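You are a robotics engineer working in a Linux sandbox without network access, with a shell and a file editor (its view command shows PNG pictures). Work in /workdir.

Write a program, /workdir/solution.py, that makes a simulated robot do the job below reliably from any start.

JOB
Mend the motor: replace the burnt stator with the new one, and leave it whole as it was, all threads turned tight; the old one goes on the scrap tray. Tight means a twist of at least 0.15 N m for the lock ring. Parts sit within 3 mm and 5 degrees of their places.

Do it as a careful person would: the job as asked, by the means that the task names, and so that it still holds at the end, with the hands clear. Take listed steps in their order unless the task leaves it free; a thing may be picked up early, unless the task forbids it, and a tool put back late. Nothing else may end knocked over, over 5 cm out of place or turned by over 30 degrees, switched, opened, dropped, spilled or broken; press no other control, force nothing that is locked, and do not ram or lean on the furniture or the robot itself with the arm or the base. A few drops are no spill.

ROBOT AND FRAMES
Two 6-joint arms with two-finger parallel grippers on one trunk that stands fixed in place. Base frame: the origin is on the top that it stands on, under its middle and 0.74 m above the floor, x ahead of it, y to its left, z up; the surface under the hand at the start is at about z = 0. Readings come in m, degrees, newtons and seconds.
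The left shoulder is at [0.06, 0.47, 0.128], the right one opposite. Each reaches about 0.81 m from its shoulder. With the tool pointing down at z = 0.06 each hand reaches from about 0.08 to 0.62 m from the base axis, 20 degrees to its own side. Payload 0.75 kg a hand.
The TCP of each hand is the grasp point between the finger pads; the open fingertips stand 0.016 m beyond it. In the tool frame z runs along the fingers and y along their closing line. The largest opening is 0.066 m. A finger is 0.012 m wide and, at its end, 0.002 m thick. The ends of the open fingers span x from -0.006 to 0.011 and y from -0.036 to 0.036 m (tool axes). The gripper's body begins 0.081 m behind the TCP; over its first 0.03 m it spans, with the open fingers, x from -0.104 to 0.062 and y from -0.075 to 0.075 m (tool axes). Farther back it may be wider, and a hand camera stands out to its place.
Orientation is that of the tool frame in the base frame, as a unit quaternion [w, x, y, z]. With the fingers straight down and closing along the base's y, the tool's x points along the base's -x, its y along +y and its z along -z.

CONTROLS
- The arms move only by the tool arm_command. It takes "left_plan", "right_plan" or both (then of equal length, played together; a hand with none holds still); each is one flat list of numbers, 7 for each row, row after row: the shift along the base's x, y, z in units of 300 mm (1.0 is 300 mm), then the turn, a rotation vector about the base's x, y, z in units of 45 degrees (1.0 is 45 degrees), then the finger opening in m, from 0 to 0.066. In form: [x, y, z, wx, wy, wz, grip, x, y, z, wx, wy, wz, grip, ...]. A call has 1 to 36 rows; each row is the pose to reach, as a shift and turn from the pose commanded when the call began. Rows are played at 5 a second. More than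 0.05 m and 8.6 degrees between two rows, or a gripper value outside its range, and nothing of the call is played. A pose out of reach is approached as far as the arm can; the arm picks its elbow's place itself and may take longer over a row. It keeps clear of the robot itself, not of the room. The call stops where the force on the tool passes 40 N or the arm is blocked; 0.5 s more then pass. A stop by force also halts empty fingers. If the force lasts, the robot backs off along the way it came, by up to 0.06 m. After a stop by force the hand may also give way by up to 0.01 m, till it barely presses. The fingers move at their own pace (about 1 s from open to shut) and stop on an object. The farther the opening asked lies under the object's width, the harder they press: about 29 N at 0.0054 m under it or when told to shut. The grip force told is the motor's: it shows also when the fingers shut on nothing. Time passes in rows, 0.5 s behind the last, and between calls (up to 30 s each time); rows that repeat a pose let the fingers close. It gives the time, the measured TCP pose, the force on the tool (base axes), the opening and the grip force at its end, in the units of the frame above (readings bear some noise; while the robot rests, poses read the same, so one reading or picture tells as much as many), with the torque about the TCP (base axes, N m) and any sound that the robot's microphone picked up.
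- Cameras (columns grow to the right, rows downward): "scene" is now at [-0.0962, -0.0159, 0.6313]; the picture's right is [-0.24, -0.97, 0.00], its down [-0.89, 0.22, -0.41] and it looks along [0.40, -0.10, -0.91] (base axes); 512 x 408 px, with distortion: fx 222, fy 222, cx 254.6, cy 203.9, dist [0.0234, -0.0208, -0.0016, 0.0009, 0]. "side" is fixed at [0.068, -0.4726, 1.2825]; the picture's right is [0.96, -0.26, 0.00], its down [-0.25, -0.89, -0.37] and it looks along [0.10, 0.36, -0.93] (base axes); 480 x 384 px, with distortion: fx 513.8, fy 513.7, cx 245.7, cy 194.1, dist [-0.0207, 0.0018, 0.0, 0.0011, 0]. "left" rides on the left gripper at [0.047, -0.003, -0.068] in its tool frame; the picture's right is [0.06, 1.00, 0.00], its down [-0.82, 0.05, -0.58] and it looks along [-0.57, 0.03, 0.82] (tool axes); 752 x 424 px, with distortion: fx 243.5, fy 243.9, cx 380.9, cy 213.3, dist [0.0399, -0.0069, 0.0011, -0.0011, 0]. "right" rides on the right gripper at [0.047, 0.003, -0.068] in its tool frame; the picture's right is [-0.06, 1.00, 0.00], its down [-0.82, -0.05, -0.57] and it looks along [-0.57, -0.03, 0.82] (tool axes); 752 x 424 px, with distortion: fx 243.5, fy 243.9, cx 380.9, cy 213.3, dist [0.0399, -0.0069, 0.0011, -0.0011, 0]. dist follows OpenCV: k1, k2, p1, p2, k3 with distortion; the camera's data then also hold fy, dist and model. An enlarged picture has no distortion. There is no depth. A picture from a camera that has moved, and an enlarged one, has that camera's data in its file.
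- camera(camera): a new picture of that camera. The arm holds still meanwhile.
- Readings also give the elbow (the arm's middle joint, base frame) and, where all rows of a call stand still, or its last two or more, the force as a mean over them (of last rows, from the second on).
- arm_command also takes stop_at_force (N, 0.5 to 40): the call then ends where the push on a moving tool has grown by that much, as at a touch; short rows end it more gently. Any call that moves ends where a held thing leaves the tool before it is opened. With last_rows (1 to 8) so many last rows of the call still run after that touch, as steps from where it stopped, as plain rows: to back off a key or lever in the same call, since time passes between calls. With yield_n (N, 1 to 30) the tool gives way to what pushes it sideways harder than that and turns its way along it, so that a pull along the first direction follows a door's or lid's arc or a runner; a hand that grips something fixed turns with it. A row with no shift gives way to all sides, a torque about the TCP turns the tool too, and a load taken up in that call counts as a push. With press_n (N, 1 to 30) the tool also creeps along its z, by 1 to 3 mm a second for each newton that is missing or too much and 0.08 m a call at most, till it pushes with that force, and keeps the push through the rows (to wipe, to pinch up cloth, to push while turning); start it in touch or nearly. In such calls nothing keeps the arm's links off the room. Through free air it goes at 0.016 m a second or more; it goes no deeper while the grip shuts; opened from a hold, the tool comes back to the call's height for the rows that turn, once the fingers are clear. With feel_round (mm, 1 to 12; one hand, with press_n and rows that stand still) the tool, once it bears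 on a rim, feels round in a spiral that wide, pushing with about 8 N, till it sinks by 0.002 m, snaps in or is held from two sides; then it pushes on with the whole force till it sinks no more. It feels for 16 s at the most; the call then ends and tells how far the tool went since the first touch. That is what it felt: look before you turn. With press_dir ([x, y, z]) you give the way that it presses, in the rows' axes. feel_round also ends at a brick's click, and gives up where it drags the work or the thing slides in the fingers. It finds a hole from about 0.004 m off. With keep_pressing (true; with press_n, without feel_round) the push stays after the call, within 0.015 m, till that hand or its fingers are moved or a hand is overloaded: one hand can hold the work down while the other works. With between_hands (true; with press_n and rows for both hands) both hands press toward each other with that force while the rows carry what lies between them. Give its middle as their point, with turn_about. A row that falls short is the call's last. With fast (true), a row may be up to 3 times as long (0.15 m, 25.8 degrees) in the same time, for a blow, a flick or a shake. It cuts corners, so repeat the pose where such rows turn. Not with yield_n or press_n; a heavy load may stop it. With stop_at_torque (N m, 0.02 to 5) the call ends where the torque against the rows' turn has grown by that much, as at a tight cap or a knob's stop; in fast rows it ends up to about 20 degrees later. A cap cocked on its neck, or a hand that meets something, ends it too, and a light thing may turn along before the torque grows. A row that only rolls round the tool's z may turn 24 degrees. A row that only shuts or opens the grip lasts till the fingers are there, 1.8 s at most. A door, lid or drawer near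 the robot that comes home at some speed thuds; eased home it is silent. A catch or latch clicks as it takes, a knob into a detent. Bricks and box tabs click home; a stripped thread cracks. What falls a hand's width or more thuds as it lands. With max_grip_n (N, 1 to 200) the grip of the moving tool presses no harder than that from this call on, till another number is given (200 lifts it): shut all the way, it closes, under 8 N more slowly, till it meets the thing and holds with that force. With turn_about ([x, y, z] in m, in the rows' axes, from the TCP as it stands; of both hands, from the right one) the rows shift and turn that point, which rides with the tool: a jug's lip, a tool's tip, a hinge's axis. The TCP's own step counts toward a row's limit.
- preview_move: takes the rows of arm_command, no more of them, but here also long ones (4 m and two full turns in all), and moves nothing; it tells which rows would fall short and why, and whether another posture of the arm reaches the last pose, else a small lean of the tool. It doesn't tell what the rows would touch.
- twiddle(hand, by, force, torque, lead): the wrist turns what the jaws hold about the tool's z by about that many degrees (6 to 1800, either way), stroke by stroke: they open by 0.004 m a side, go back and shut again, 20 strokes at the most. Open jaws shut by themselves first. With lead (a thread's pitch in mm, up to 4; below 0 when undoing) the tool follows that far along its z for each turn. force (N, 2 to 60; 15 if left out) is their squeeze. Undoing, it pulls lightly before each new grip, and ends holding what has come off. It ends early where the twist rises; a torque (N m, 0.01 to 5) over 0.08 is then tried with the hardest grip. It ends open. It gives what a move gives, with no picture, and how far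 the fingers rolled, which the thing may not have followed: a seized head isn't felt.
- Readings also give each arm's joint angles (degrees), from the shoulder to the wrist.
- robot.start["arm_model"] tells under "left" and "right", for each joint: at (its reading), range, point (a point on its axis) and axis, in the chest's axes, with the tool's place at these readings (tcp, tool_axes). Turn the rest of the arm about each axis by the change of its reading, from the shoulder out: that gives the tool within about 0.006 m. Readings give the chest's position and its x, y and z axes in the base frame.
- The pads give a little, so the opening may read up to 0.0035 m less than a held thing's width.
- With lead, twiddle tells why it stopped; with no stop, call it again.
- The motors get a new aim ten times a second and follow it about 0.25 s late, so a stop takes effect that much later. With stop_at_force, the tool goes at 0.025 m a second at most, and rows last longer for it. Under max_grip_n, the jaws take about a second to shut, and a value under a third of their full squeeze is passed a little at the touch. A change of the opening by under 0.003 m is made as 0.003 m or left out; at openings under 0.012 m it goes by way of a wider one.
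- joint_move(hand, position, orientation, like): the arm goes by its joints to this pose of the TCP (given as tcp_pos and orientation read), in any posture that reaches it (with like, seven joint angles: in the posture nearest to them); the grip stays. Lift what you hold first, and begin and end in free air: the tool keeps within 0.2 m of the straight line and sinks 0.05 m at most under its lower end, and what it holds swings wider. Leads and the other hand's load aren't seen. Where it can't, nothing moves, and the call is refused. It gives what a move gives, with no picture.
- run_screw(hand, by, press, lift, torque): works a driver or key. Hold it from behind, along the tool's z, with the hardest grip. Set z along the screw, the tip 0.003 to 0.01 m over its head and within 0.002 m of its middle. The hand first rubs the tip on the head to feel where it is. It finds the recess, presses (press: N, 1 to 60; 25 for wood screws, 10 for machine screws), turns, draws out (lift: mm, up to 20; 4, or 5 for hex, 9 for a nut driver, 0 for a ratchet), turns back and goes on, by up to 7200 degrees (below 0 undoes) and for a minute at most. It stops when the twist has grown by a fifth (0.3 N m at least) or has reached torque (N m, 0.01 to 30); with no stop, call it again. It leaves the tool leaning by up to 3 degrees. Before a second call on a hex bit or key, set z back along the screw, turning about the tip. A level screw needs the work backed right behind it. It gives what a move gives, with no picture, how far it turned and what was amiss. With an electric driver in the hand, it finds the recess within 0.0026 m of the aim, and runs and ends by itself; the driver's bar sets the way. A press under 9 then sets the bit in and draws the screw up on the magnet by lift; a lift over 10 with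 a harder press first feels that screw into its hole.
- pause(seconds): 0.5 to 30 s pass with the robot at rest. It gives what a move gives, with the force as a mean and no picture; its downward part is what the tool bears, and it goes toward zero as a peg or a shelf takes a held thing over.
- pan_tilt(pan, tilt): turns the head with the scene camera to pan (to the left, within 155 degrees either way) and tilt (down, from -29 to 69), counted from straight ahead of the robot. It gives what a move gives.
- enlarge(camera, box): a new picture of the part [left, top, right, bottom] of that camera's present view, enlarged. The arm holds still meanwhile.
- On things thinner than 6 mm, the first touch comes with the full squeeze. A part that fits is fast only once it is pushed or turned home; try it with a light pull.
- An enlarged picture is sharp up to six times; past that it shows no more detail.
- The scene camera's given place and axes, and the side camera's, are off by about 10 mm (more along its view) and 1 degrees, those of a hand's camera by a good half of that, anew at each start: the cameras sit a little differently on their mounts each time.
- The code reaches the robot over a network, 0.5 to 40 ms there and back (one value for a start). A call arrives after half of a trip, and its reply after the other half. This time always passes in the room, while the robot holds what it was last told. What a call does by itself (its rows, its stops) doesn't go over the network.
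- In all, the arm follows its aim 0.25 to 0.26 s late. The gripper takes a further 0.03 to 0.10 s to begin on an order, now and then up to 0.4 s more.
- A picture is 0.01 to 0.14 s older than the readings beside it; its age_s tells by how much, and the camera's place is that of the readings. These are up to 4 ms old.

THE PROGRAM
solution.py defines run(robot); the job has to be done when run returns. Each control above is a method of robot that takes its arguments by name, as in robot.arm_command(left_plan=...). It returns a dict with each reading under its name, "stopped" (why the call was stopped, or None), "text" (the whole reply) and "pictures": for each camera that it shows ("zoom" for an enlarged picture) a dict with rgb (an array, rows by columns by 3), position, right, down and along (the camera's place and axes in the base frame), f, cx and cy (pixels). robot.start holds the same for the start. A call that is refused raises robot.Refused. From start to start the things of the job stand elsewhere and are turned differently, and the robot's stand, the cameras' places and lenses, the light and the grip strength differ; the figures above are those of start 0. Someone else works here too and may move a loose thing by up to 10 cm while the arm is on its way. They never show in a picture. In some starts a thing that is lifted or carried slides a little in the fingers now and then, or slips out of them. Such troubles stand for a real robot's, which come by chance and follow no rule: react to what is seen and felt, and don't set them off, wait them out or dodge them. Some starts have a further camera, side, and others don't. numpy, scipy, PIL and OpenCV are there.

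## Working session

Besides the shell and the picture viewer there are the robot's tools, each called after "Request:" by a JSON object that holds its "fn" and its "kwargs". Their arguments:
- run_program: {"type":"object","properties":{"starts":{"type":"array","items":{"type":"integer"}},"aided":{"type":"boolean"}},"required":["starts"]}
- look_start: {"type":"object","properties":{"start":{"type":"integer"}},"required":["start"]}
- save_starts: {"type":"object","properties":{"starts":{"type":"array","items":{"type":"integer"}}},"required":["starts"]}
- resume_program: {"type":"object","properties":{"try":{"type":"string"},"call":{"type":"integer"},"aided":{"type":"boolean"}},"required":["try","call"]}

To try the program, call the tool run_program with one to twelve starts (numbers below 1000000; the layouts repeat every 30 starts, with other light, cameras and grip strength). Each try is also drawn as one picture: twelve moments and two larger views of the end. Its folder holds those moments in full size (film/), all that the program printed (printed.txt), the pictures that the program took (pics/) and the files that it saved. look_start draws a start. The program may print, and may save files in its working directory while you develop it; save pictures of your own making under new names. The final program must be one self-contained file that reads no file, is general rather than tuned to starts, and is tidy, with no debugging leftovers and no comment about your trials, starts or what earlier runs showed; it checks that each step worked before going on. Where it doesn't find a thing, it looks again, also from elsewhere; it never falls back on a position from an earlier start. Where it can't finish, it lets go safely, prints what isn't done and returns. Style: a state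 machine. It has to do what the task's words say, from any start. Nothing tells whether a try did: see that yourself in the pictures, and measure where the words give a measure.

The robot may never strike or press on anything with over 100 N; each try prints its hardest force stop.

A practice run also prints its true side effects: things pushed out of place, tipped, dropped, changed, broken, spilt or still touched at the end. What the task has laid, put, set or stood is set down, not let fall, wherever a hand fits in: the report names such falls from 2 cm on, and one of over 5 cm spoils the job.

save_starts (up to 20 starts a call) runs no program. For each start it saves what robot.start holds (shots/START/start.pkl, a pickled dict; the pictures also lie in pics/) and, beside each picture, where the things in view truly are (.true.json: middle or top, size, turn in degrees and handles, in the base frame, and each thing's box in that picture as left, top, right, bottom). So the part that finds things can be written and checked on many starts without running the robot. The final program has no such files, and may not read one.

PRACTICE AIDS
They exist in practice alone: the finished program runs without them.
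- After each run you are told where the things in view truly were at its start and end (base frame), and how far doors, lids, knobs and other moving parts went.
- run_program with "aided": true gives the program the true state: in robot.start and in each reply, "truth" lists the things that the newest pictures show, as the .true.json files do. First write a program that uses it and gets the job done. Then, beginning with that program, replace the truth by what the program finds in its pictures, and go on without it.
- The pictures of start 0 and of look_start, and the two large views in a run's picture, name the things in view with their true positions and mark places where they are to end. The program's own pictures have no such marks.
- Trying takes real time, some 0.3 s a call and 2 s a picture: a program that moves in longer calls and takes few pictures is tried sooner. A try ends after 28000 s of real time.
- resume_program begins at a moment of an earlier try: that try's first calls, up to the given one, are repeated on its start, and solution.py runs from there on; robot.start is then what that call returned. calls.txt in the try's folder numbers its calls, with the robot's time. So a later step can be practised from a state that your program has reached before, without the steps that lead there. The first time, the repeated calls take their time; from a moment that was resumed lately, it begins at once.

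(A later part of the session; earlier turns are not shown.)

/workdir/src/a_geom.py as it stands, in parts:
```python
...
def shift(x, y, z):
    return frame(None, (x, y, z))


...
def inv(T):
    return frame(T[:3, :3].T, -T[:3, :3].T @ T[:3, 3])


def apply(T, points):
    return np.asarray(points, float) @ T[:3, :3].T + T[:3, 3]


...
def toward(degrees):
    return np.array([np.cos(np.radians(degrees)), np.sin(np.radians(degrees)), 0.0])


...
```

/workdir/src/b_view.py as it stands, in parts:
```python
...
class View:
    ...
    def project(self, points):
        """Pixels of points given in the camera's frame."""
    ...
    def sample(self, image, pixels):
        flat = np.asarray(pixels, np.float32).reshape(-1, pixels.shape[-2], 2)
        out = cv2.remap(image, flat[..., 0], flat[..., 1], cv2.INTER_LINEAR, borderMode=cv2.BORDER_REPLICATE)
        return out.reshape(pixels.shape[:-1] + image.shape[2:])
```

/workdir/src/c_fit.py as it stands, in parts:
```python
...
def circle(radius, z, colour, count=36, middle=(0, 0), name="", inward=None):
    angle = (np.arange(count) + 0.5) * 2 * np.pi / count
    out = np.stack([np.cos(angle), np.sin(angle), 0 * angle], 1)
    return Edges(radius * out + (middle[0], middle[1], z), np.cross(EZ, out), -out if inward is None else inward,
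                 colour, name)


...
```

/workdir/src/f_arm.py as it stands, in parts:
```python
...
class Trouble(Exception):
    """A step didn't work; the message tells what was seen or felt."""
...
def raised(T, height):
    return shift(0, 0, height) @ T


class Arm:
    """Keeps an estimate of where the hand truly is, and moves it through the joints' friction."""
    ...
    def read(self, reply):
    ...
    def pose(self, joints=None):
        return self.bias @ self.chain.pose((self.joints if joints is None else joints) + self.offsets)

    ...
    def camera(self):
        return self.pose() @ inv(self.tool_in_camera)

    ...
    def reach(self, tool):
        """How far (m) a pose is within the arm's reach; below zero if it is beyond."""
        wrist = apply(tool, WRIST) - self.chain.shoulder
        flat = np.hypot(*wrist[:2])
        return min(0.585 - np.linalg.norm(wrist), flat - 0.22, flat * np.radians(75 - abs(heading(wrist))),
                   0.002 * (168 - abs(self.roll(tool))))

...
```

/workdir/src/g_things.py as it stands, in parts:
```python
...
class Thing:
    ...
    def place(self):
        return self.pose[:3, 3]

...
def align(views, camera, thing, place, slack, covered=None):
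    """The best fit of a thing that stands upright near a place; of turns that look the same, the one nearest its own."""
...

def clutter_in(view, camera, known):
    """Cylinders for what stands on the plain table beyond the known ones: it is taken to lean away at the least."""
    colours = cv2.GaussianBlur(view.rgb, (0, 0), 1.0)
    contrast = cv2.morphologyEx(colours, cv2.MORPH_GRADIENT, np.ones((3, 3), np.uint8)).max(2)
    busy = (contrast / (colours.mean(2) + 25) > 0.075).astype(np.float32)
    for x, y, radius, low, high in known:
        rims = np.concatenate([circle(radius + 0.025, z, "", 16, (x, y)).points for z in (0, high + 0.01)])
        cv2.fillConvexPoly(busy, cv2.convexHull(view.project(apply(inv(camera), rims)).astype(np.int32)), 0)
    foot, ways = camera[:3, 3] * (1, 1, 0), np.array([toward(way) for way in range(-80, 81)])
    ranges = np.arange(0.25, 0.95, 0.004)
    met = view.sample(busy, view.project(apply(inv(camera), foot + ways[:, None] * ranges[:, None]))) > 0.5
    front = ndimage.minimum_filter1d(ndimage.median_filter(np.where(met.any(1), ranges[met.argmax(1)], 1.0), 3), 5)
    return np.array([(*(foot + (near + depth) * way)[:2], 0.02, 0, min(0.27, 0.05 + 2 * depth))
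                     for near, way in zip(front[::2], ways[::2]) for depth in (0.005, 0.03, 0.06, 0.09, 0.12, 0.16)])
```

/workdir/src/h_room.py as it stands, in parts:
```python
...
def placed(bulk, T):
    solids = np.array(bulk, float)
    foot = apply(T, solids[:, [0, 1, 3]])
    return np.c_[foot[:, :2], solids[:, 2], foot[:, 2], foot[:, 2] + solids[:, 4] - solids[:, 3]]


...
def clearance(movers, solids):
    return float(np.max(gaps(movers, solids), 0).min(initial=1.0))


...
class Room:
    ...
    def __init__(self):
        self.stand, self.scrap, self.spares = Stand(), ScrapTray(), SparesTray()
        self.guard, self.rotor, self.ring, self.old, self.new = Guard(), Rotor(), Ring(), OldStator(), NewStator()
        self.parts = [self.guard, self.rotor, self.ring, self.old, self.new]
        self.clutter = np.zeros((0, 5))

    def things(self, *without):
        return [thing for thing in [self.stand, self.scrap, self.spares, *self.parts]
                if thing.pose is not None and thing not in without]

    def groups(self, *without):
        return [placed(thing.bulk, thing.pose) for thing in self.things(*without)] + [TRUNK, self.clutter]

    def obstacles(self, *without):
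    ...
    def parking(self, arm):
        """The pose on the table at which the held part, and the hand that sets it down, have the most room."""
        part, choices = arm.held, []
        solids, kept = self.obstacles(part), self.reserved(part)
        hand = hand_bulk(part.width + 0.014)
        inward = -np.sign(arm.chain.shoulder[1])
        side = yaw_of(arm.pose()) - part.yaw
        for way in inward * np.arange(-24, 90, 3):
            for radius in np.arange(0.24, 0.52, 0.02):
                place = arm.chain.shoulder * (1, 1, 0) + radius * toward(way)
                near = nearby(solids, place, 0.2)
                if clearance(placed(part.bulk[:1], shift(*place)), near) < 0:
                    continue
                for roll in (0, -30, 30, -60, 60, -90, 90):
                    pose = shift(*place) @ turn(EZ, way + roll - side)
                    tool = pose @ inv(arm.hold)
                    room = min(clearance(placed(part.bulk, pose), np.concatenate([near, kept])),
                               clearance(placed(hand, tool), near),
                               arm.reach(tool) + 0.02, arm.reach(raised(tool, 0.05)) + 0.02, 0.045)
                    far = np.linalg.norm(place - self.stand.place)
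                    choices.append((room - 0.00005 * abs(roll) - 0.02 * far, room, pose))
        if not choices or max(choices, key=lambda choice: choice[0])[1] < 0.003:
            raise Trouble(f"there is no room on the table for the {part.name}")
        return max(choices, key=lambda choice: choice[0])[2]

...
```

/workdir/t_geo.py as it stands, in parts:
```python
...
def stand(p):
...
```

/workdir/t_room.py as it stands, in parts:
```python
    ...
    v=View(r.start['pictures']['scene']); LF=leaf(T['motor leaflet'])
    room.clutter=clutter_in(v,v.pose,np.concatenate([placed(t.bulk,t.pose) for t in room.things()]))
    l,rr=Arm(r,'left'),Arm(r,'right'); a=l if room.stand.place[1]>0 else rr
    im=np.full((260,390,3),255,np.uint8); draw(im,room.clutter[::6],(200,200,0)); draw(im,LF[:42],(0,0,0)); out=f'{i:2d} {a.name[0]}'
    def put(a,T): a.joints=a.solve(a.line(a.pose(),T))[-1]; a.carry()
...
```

View /workdir/v/a.png

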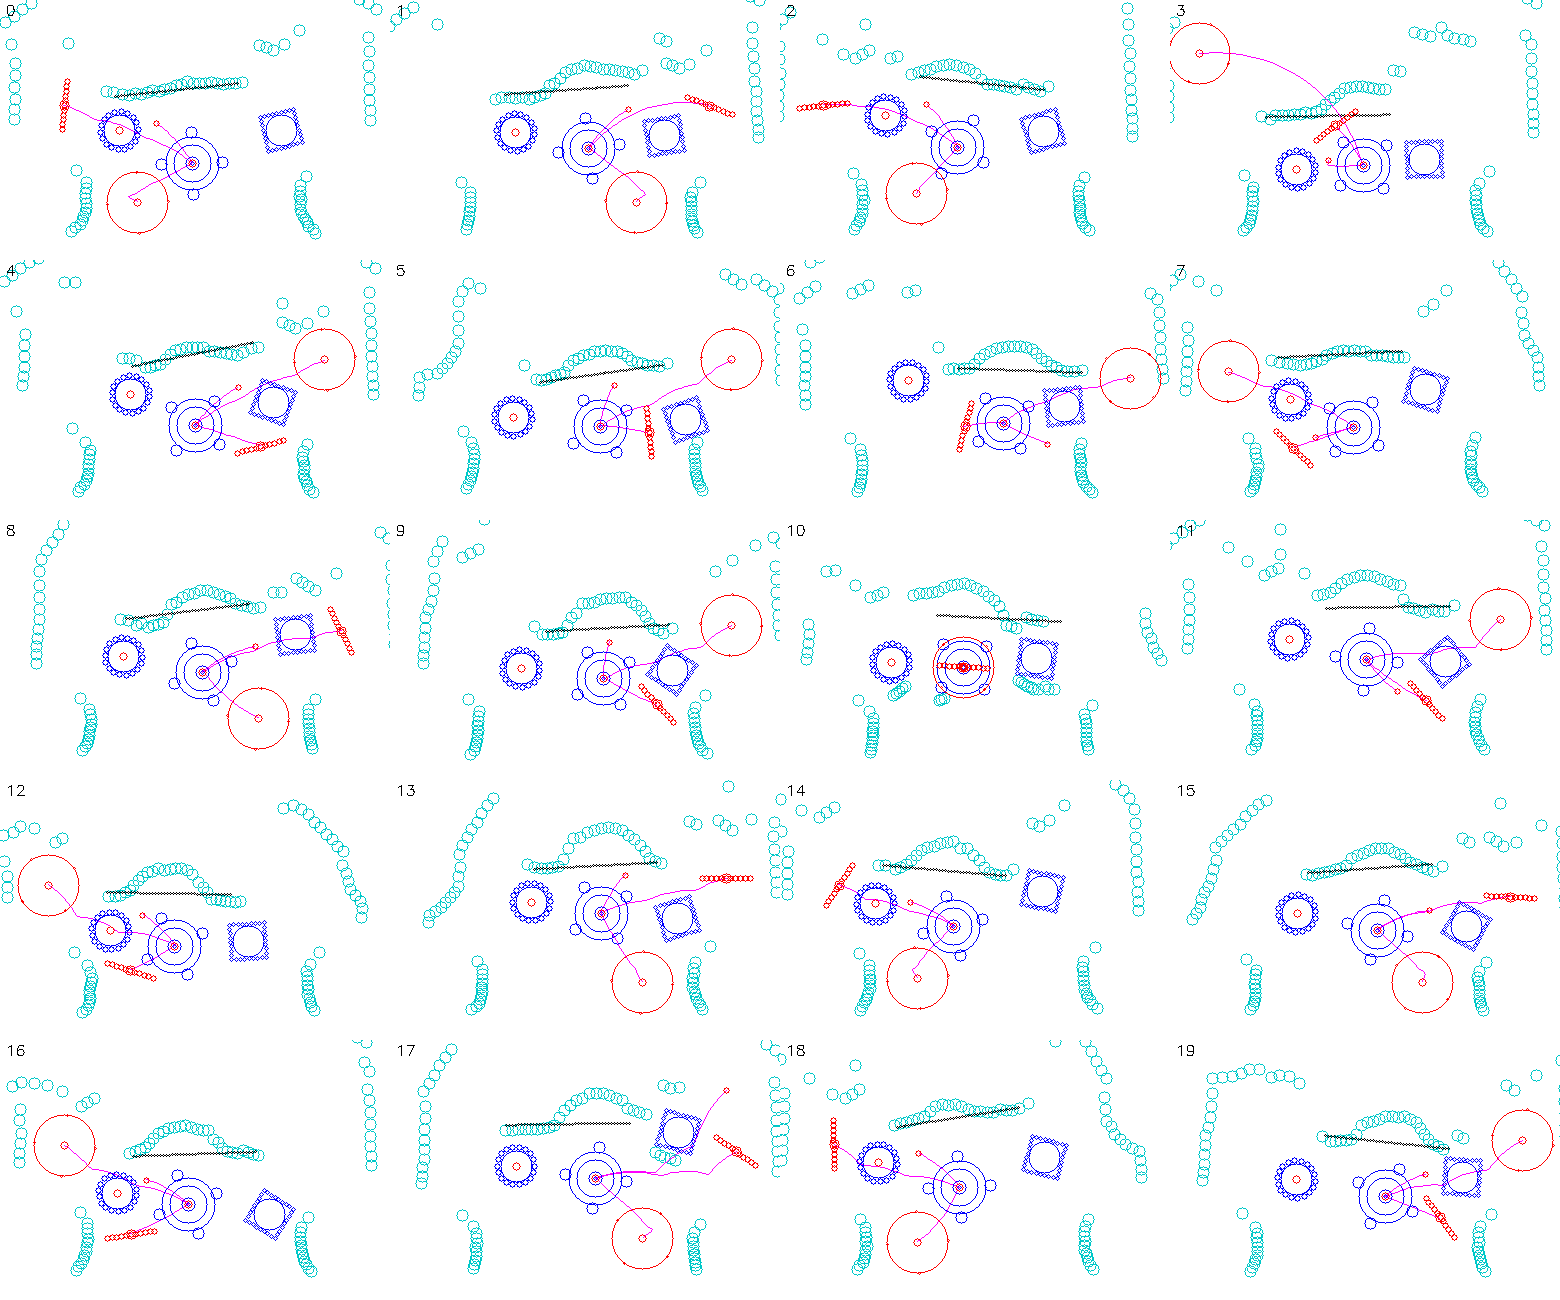

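```bash
cd /workdir && python3 - <<'EOF'
s=open('src/g_things.py').read()
i=s.index('def clutter_in')
s=s[:i]+'''def free_table(view, camera, known):
    """Where the plain table ends along rays that fan out under the camera, and whether known solids hide that end."""
    colours = cv2.GaussianBlur(view.rgb, (0, 0), 1.0)
    contrast = cv2.morphologyEx(colours, cv2.MORPH_GRADIENT, np.ones((3, 3), np.uint8)).max(2)
    busy = (contrast / (colours.mean(2) + 25) > 0.075).astype(np.float32)
    masked = np.zeros_like(busy)
    for x, y, radius, low, high in known:
        rims = np.concatenate([circle(radius + 0.017, z, "", 16, (x, y)).points for z in (low, high + 0.005)])
        cv2.fillConvexPoly(masked, cv2.convexHull(view.project(apply(inv(camera), rims)).astype(np.int32)), 1)
    ways = np.array([toward(way) for way in range(-80, 81)])
    points = camera[:3, 3] * (1, 1, 0) + ways[:, None] * np.arange(0.25, 0.95, 0.004)[:, None]
    pixels = view.project(apply(inv(camera), points))
    met = view.sample(busy * (1 - masked), pixels) > 0.5
    met[:, -1] = True
    rays, ends = np.arange(len(ways)), ndimage.median_filter(met.argmax(1), 3)
    hidden = ndimage.maximum_filter1d(view.sample(masked, pixels), 11, axis=1)[rays, ends] > 0.5
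    return points[rays, ends], hidden


def leaflet_at(ends, hidden):
    """Cylinders for the leaflet, whose foot is the nearest straight line at which the free table ends ahead."""
    ahead = ~hidden & (abs(ends[:, 1]) < 0.35) & (ends[:, 0] > 0.25)
    if ahead.sum() < 5:
        return np.zeros((0, 5))
    ahead &= ends[:, 0] < np.sort(ends[ahead, 0])[4] + 0.07
    lines = [(np.exp(-((ends[ahead] @ toward(way) - offset) / 0.008) ** 2).sum() - 0.05 * abs(way), way, offset)
             for way in range(-20, 21) for offset in ends[ahead] @ toward(way)]
    _, way, offset = max(lines)
    back, across = toward(way), toward(way + 90)
    beyond = ends @ back - offset
    runs = ndimage.label(ndimage.binary_closing((beyond > -0.03) & (beyond < 0.045 + 0.08 * hidden), np.ones(4)))[0]
    span = ends[runs == np.bincount(runs[ahead]).argmax()] @ across
    return np.array([(*((offset + depth) * back + along * across)[:2], 0.015, 0, min(0.27, 0.03 + 2 * depth))
                     for along in np.arange(span.min() - 0.015, span.max() + 0.03, 0.02)
                     for depth in np.arange(0, 0.19, 0.02)])
'''
open('src/g_things.py','w').write(s)
s=open('src/h_room.py').read()
s=s.replace('''        self.clutter = np.zeros((0, 5))
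''','''        self.clutter = np.zeros((0, 5))

    def map_clutter(self, view, camera, shoulders):
        """Notes the leaflet, the arms' bases and a low wall wherever else the free table ends."""
        ends, hidden = free_table(view, camera, np.concatenate([placed(t.bulk, t.pose) for t in self.things()]))
        self.clutter = np.concatenate([leaflet_at(ends, hidden), [(x, y, 0.008, 0, 0.03) for x, y, _ in ends],
                                       [(x, y, 0.09, 0, 0.17) for x, y, _ in shoulders]])
        self.table = ends[:, :2].astype(np.float32)
''')
s=s.replace('''                if clearance(placed(part.bulk[:1], shift(*place)), near) < 0:
                    continue
''','''                if clearance(placed(part.bulk[:1], shift(*place)), near) < 0 or not self.is_free_table(place):
                    continue
''')
s=s.replace('''    def things(self''','''    def is_free_table(self, place):
        return cv2.pointPolygonTest(self.table, (float(place[0]), float(place[1])), False) > 0

    def things(self''')
s=s.replace("self.clutter = np.zeros((0, 5))\n\n","self.clutter, self.table = np.zeros((0, 5)), None\n\n")
s=s.replace('''arm.reach(tool) + 0.02, arm.reach(raised(tool, 0.05)) + 0.02, 0.045)''','''arm.reach(tool) + 0.015, arm.reach(raised(tool, 0.05)) + 0.015)''')
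s=s.replace('''choices.append((room - 0.00005 * abs(roll) - 0.02 * far, room, pose))
        if not choices or max(choices, key=lambda choice: choice[0])[1] < 0.003:
            raise Trouble(f"there is no room on the table for the {part.name}")
        return max(choices, key=lambda choice: choice[0])[2]''','''if room > 0.002:
                        choices.append((np.exp(-room / 0.012) + 0.0005 * abs(roll) + 0.4 * far, pose))
        if not choices:
            raise Trouble(f"there is no room on the table for the {part.name}")
        return min(choices, key=lambda choice: choice[0])[1]''')
s=s.replace("np.arange(-24, 90, 3)","np.arange(-24, 94, 3)")
open('src/h_room.py','w').write(s)
s=open('src/f_arm.py').read()
s=s.replace("np.radians(75 - abs","np.radians(92 - abs")
open('src/f_arm.py','w').write(s)
s=open('t_room.py').read()
s=s.replace("""    room.clutter=clutter_in(v,v.pose,np.concatenate([placed(t.bulk,t.pose) for t in room.things()]))
    l,rr=Arm(r,'left'),Arm(r,'right');""","""    l,rr=Arm(r,'left'),Arm(r,'right'); f=align([v],v.pose,room.stand,room.stand.place,[.02,.02,.01,1,1,5]); cam=room.stand.pose@inv(f.pose); room.map_clutter(v,cam,[l.chain.shoulder,rr.chain.shoulder]);""")
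s=s.replace("room.clutter[::6]","room.clutter[room.clutter[:,4]<.031]")
open('t_room.py','w').write(s)
EOF
python3 t_room.py
```

```text
 0 l | wire  t20 roll -18 z0.21 reach 18 leaf 139 room 37 | rotor t-8 roll 116 z0.16 reach 49 leaf  55 room 50 | lock  t0 roll  -0 z0.12 reach 57 leaf  59 room 38 | bur t10 roll  20 r 93 | new t0 roll -44 r117 r 60 3s
 1 r | wire  t20 roll  35 z0.26 reach 24 leaf  89 room 40 | rotor t8 roll  78 z0.16 reach 36 leaf  40 room 58 | lock  t0 roll   0 z0.12 reach 45 leaf  51 room 37 | bur t0 roll   0 r 62 | new t10 roll  47 r100 r 59 3s
 2 l | wire  t20 roll  39 z0.26 reach 47 leaf 119 room 46 | rotor t0 roll  78 z0.16 reach 43 leaf  73 room 52 | lock  t0 roll -27 z0.12 reach 81 leaf  75 room 74 | bur t20 roll   5 r 71 | new t0 roll  -9 r133 r 84 3s
 3 l | wire  t20 roll  28 z0.39 reach  7 leaf  40 room 45 | rotor t0 roll  69 z0.16 reach 13 leaf 119 room 38 | lock  t0 roll  -6 z0.12 reach 20 leaf  43 room 36 | bur t0 roll  12 r 63 | new t0 roll -15 r 55 r 59 3s
 4 r | wire  t20 roll -25 z0.27 reach  3 leaf 137 room 37 | rotor t0 roll -66 z0.16 reach 35 leaf  88 room 26 | lock  t0 roll   8 z0.12 reach 52 leaf  45 room104 | bur t0 roll  -7 r 70 | new t0 roll -34 r134 r 53 3s
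 5 r | wire  t20 roll  58 z0.27 reach  5 leaf  47 room 70 | rotor t0 roll -85 z0.16 reach 63 leaf 114 room 48 | lock  t0 roll   5 z0.12 reach 96 leaf  60 room 34 | bur t0 roll   5 r115 | new t10 roll  30 r 34 r 46 3s
 6 r | wire  t0 roll -34 z0.27 reach 60 leaf -32 room 45 | rotor t0 roll -79 z0.16 reach 22 leaf 128 room 44 | lock  t0 roll  -4 z0.12 reach 43 leaf 113 room 22 | bur t0 roll  -4 r151 | new t20 roll -21 r 91 r 40 2s
 7 l | wire  t20 roll -62 z0.27 reach 19 leaf 147 room 37 | rotor t0 roll  81 z0.16 reach 43 leaf  58 room 46 | lock  t0 roll -24 z0.20 reach 86 leaf  55 room110 | bur t10 roll   8 r 72 | new t0 roll -45 r 97 r 89 2s
 8 r | wire  t20 roll  50 z0.27 reach 54 leaf 100 room 46 | rotor t0 roll  88 z0.16 reach 44 leaf  64 room 40 | lock  t0 roll -17 z0.12 reach 42 leaf  51 room 93 | bur t0 roll -17 r 78 | new t10 roll -47 r 86 r 54 2s
 9 r | wire  t15 roll -41 z0.27 reach  5 leaf  42 room 57 | rotor t0 roll -81 z0.16 reach 23 leaf 114 room 46 | lock  t0 roll   9 z0.12 reach 32 leaf 111 room 26 | bur t0 roll   9 r118 | new t15 roll -33 r 57 r 44 2s
10 l | wire  t20 roll  20 z0.26 reach  8 leaf 108 room 37 | rotor t0 roll  62 z0.16 reach 45 leaf  18 room 49 | lock  t0 roll   2 z0.12 reach 63 leaf  51 room 92 | bur t15 roll   4 r 72 | new t0 roll -38 r 69 r 65 3s
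11 r | wire  t20 roll  24 z0.21 reach -0 leaf  74 room 37 | rotor t8 roll  69 z0.16 reach 22 leaf  50 room 52 | lock  t0 roll   6 z0.20 reach 26 leaf  55 room130 | bur t10 roll   6 r 80 | new t10 roll  35 r115 r 55 3s
12 l | wire  t10 roll   7 z0.27 reach-10 leaf  43 room 46 | rotor t0 roll  51 z0.16 reach 27 leaf 114 room 45 | lock  t0 roll  -9 z0.12 reach 45 leaf 125 room 20 | bur t20 roll  11 r 81 | new t0 roll -46 r 47 r113 2s
13 r | wire  t20 roll -31 z0.26 reach 32 leaf  89 room 40 | rotor t0 roll -71 z0.16 reach 26 leaf 111 room 43 | lock  t0 roll   4 z0.12 reach 57 leaf  57 room108 | bur t0 roll  18 r 75 | new t20 roll -40 r129 r 43 3s
14 l | wire  t15 roll -16 z0.26 reach 15 leaf  97 room 41 | rotor t0 roll  31 z0.16 reach 36 leaf  52 room 48 | lock  t0 roll -14 z0.12 reach 42 leaf  55 room 79 | bur t20 roll   4 r 57 | new t0 roll -67 r 90 r 95 3s
15 r | wire  t20 roll  13 z0.26 reach 32 leaf 111 room 40 | rotor t0 roll -34 z0.16 reach 52 leaf  30 room 46 | lock  t0 roll -19 z0.12 reach 70 leaf  21 room 84 | bur t0 roll -19 r 89 | new t10 roll -64 r109 r 37 3s
16 l | wire  t20 roll   3 z0.35 reach 10 leaf  38 room 44 | rotor t0 roll  47 z0.16 reach 28 leaf 112 room 41 | lock  t0 roll -13 z0.12 reach 70 leaf  40 room 31 | bur t10 roll   7 r 83 | new t0 roll -33 r 60 r 73 3s
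17 r | wire  t20 roll  24 z0.21 reach 22 leaf  75 room 49 | rotor t8 roll  69 z0.16 reach 44 leaf  64 room 34 | lock  t0 roll  -9 z0.12 reach 42 leaf  62 room 54 | bur t0 roll  -9 r 68 | new t15 roll  25 r 92 r 45 3s
18 l | wire  t20 roll -27 z0.26 reach 15 leaf 120 room 40 | rotor t0 roll -67 z0.16 reach 58 leaf  84 room 28 | lock  t0 roll   7 z0.12 reach 42 leaf  50 room 90 | bur t20 roll  -7 r 77 | new t0 roll -72 r 98 r 78 3s
19 r | wire  t10 roll  -6 z0.26 reach 24 leaf  99 room 44 | rotor t0 roll -50 z0.16 reach 19 leaf  35 room 70 | lock  t0 roll  -5 z0.12 reach  5 leaf  49 room 80 | bur t0 roll -20 r120 | new t15 roll -56 r 77 r 41 3s
```

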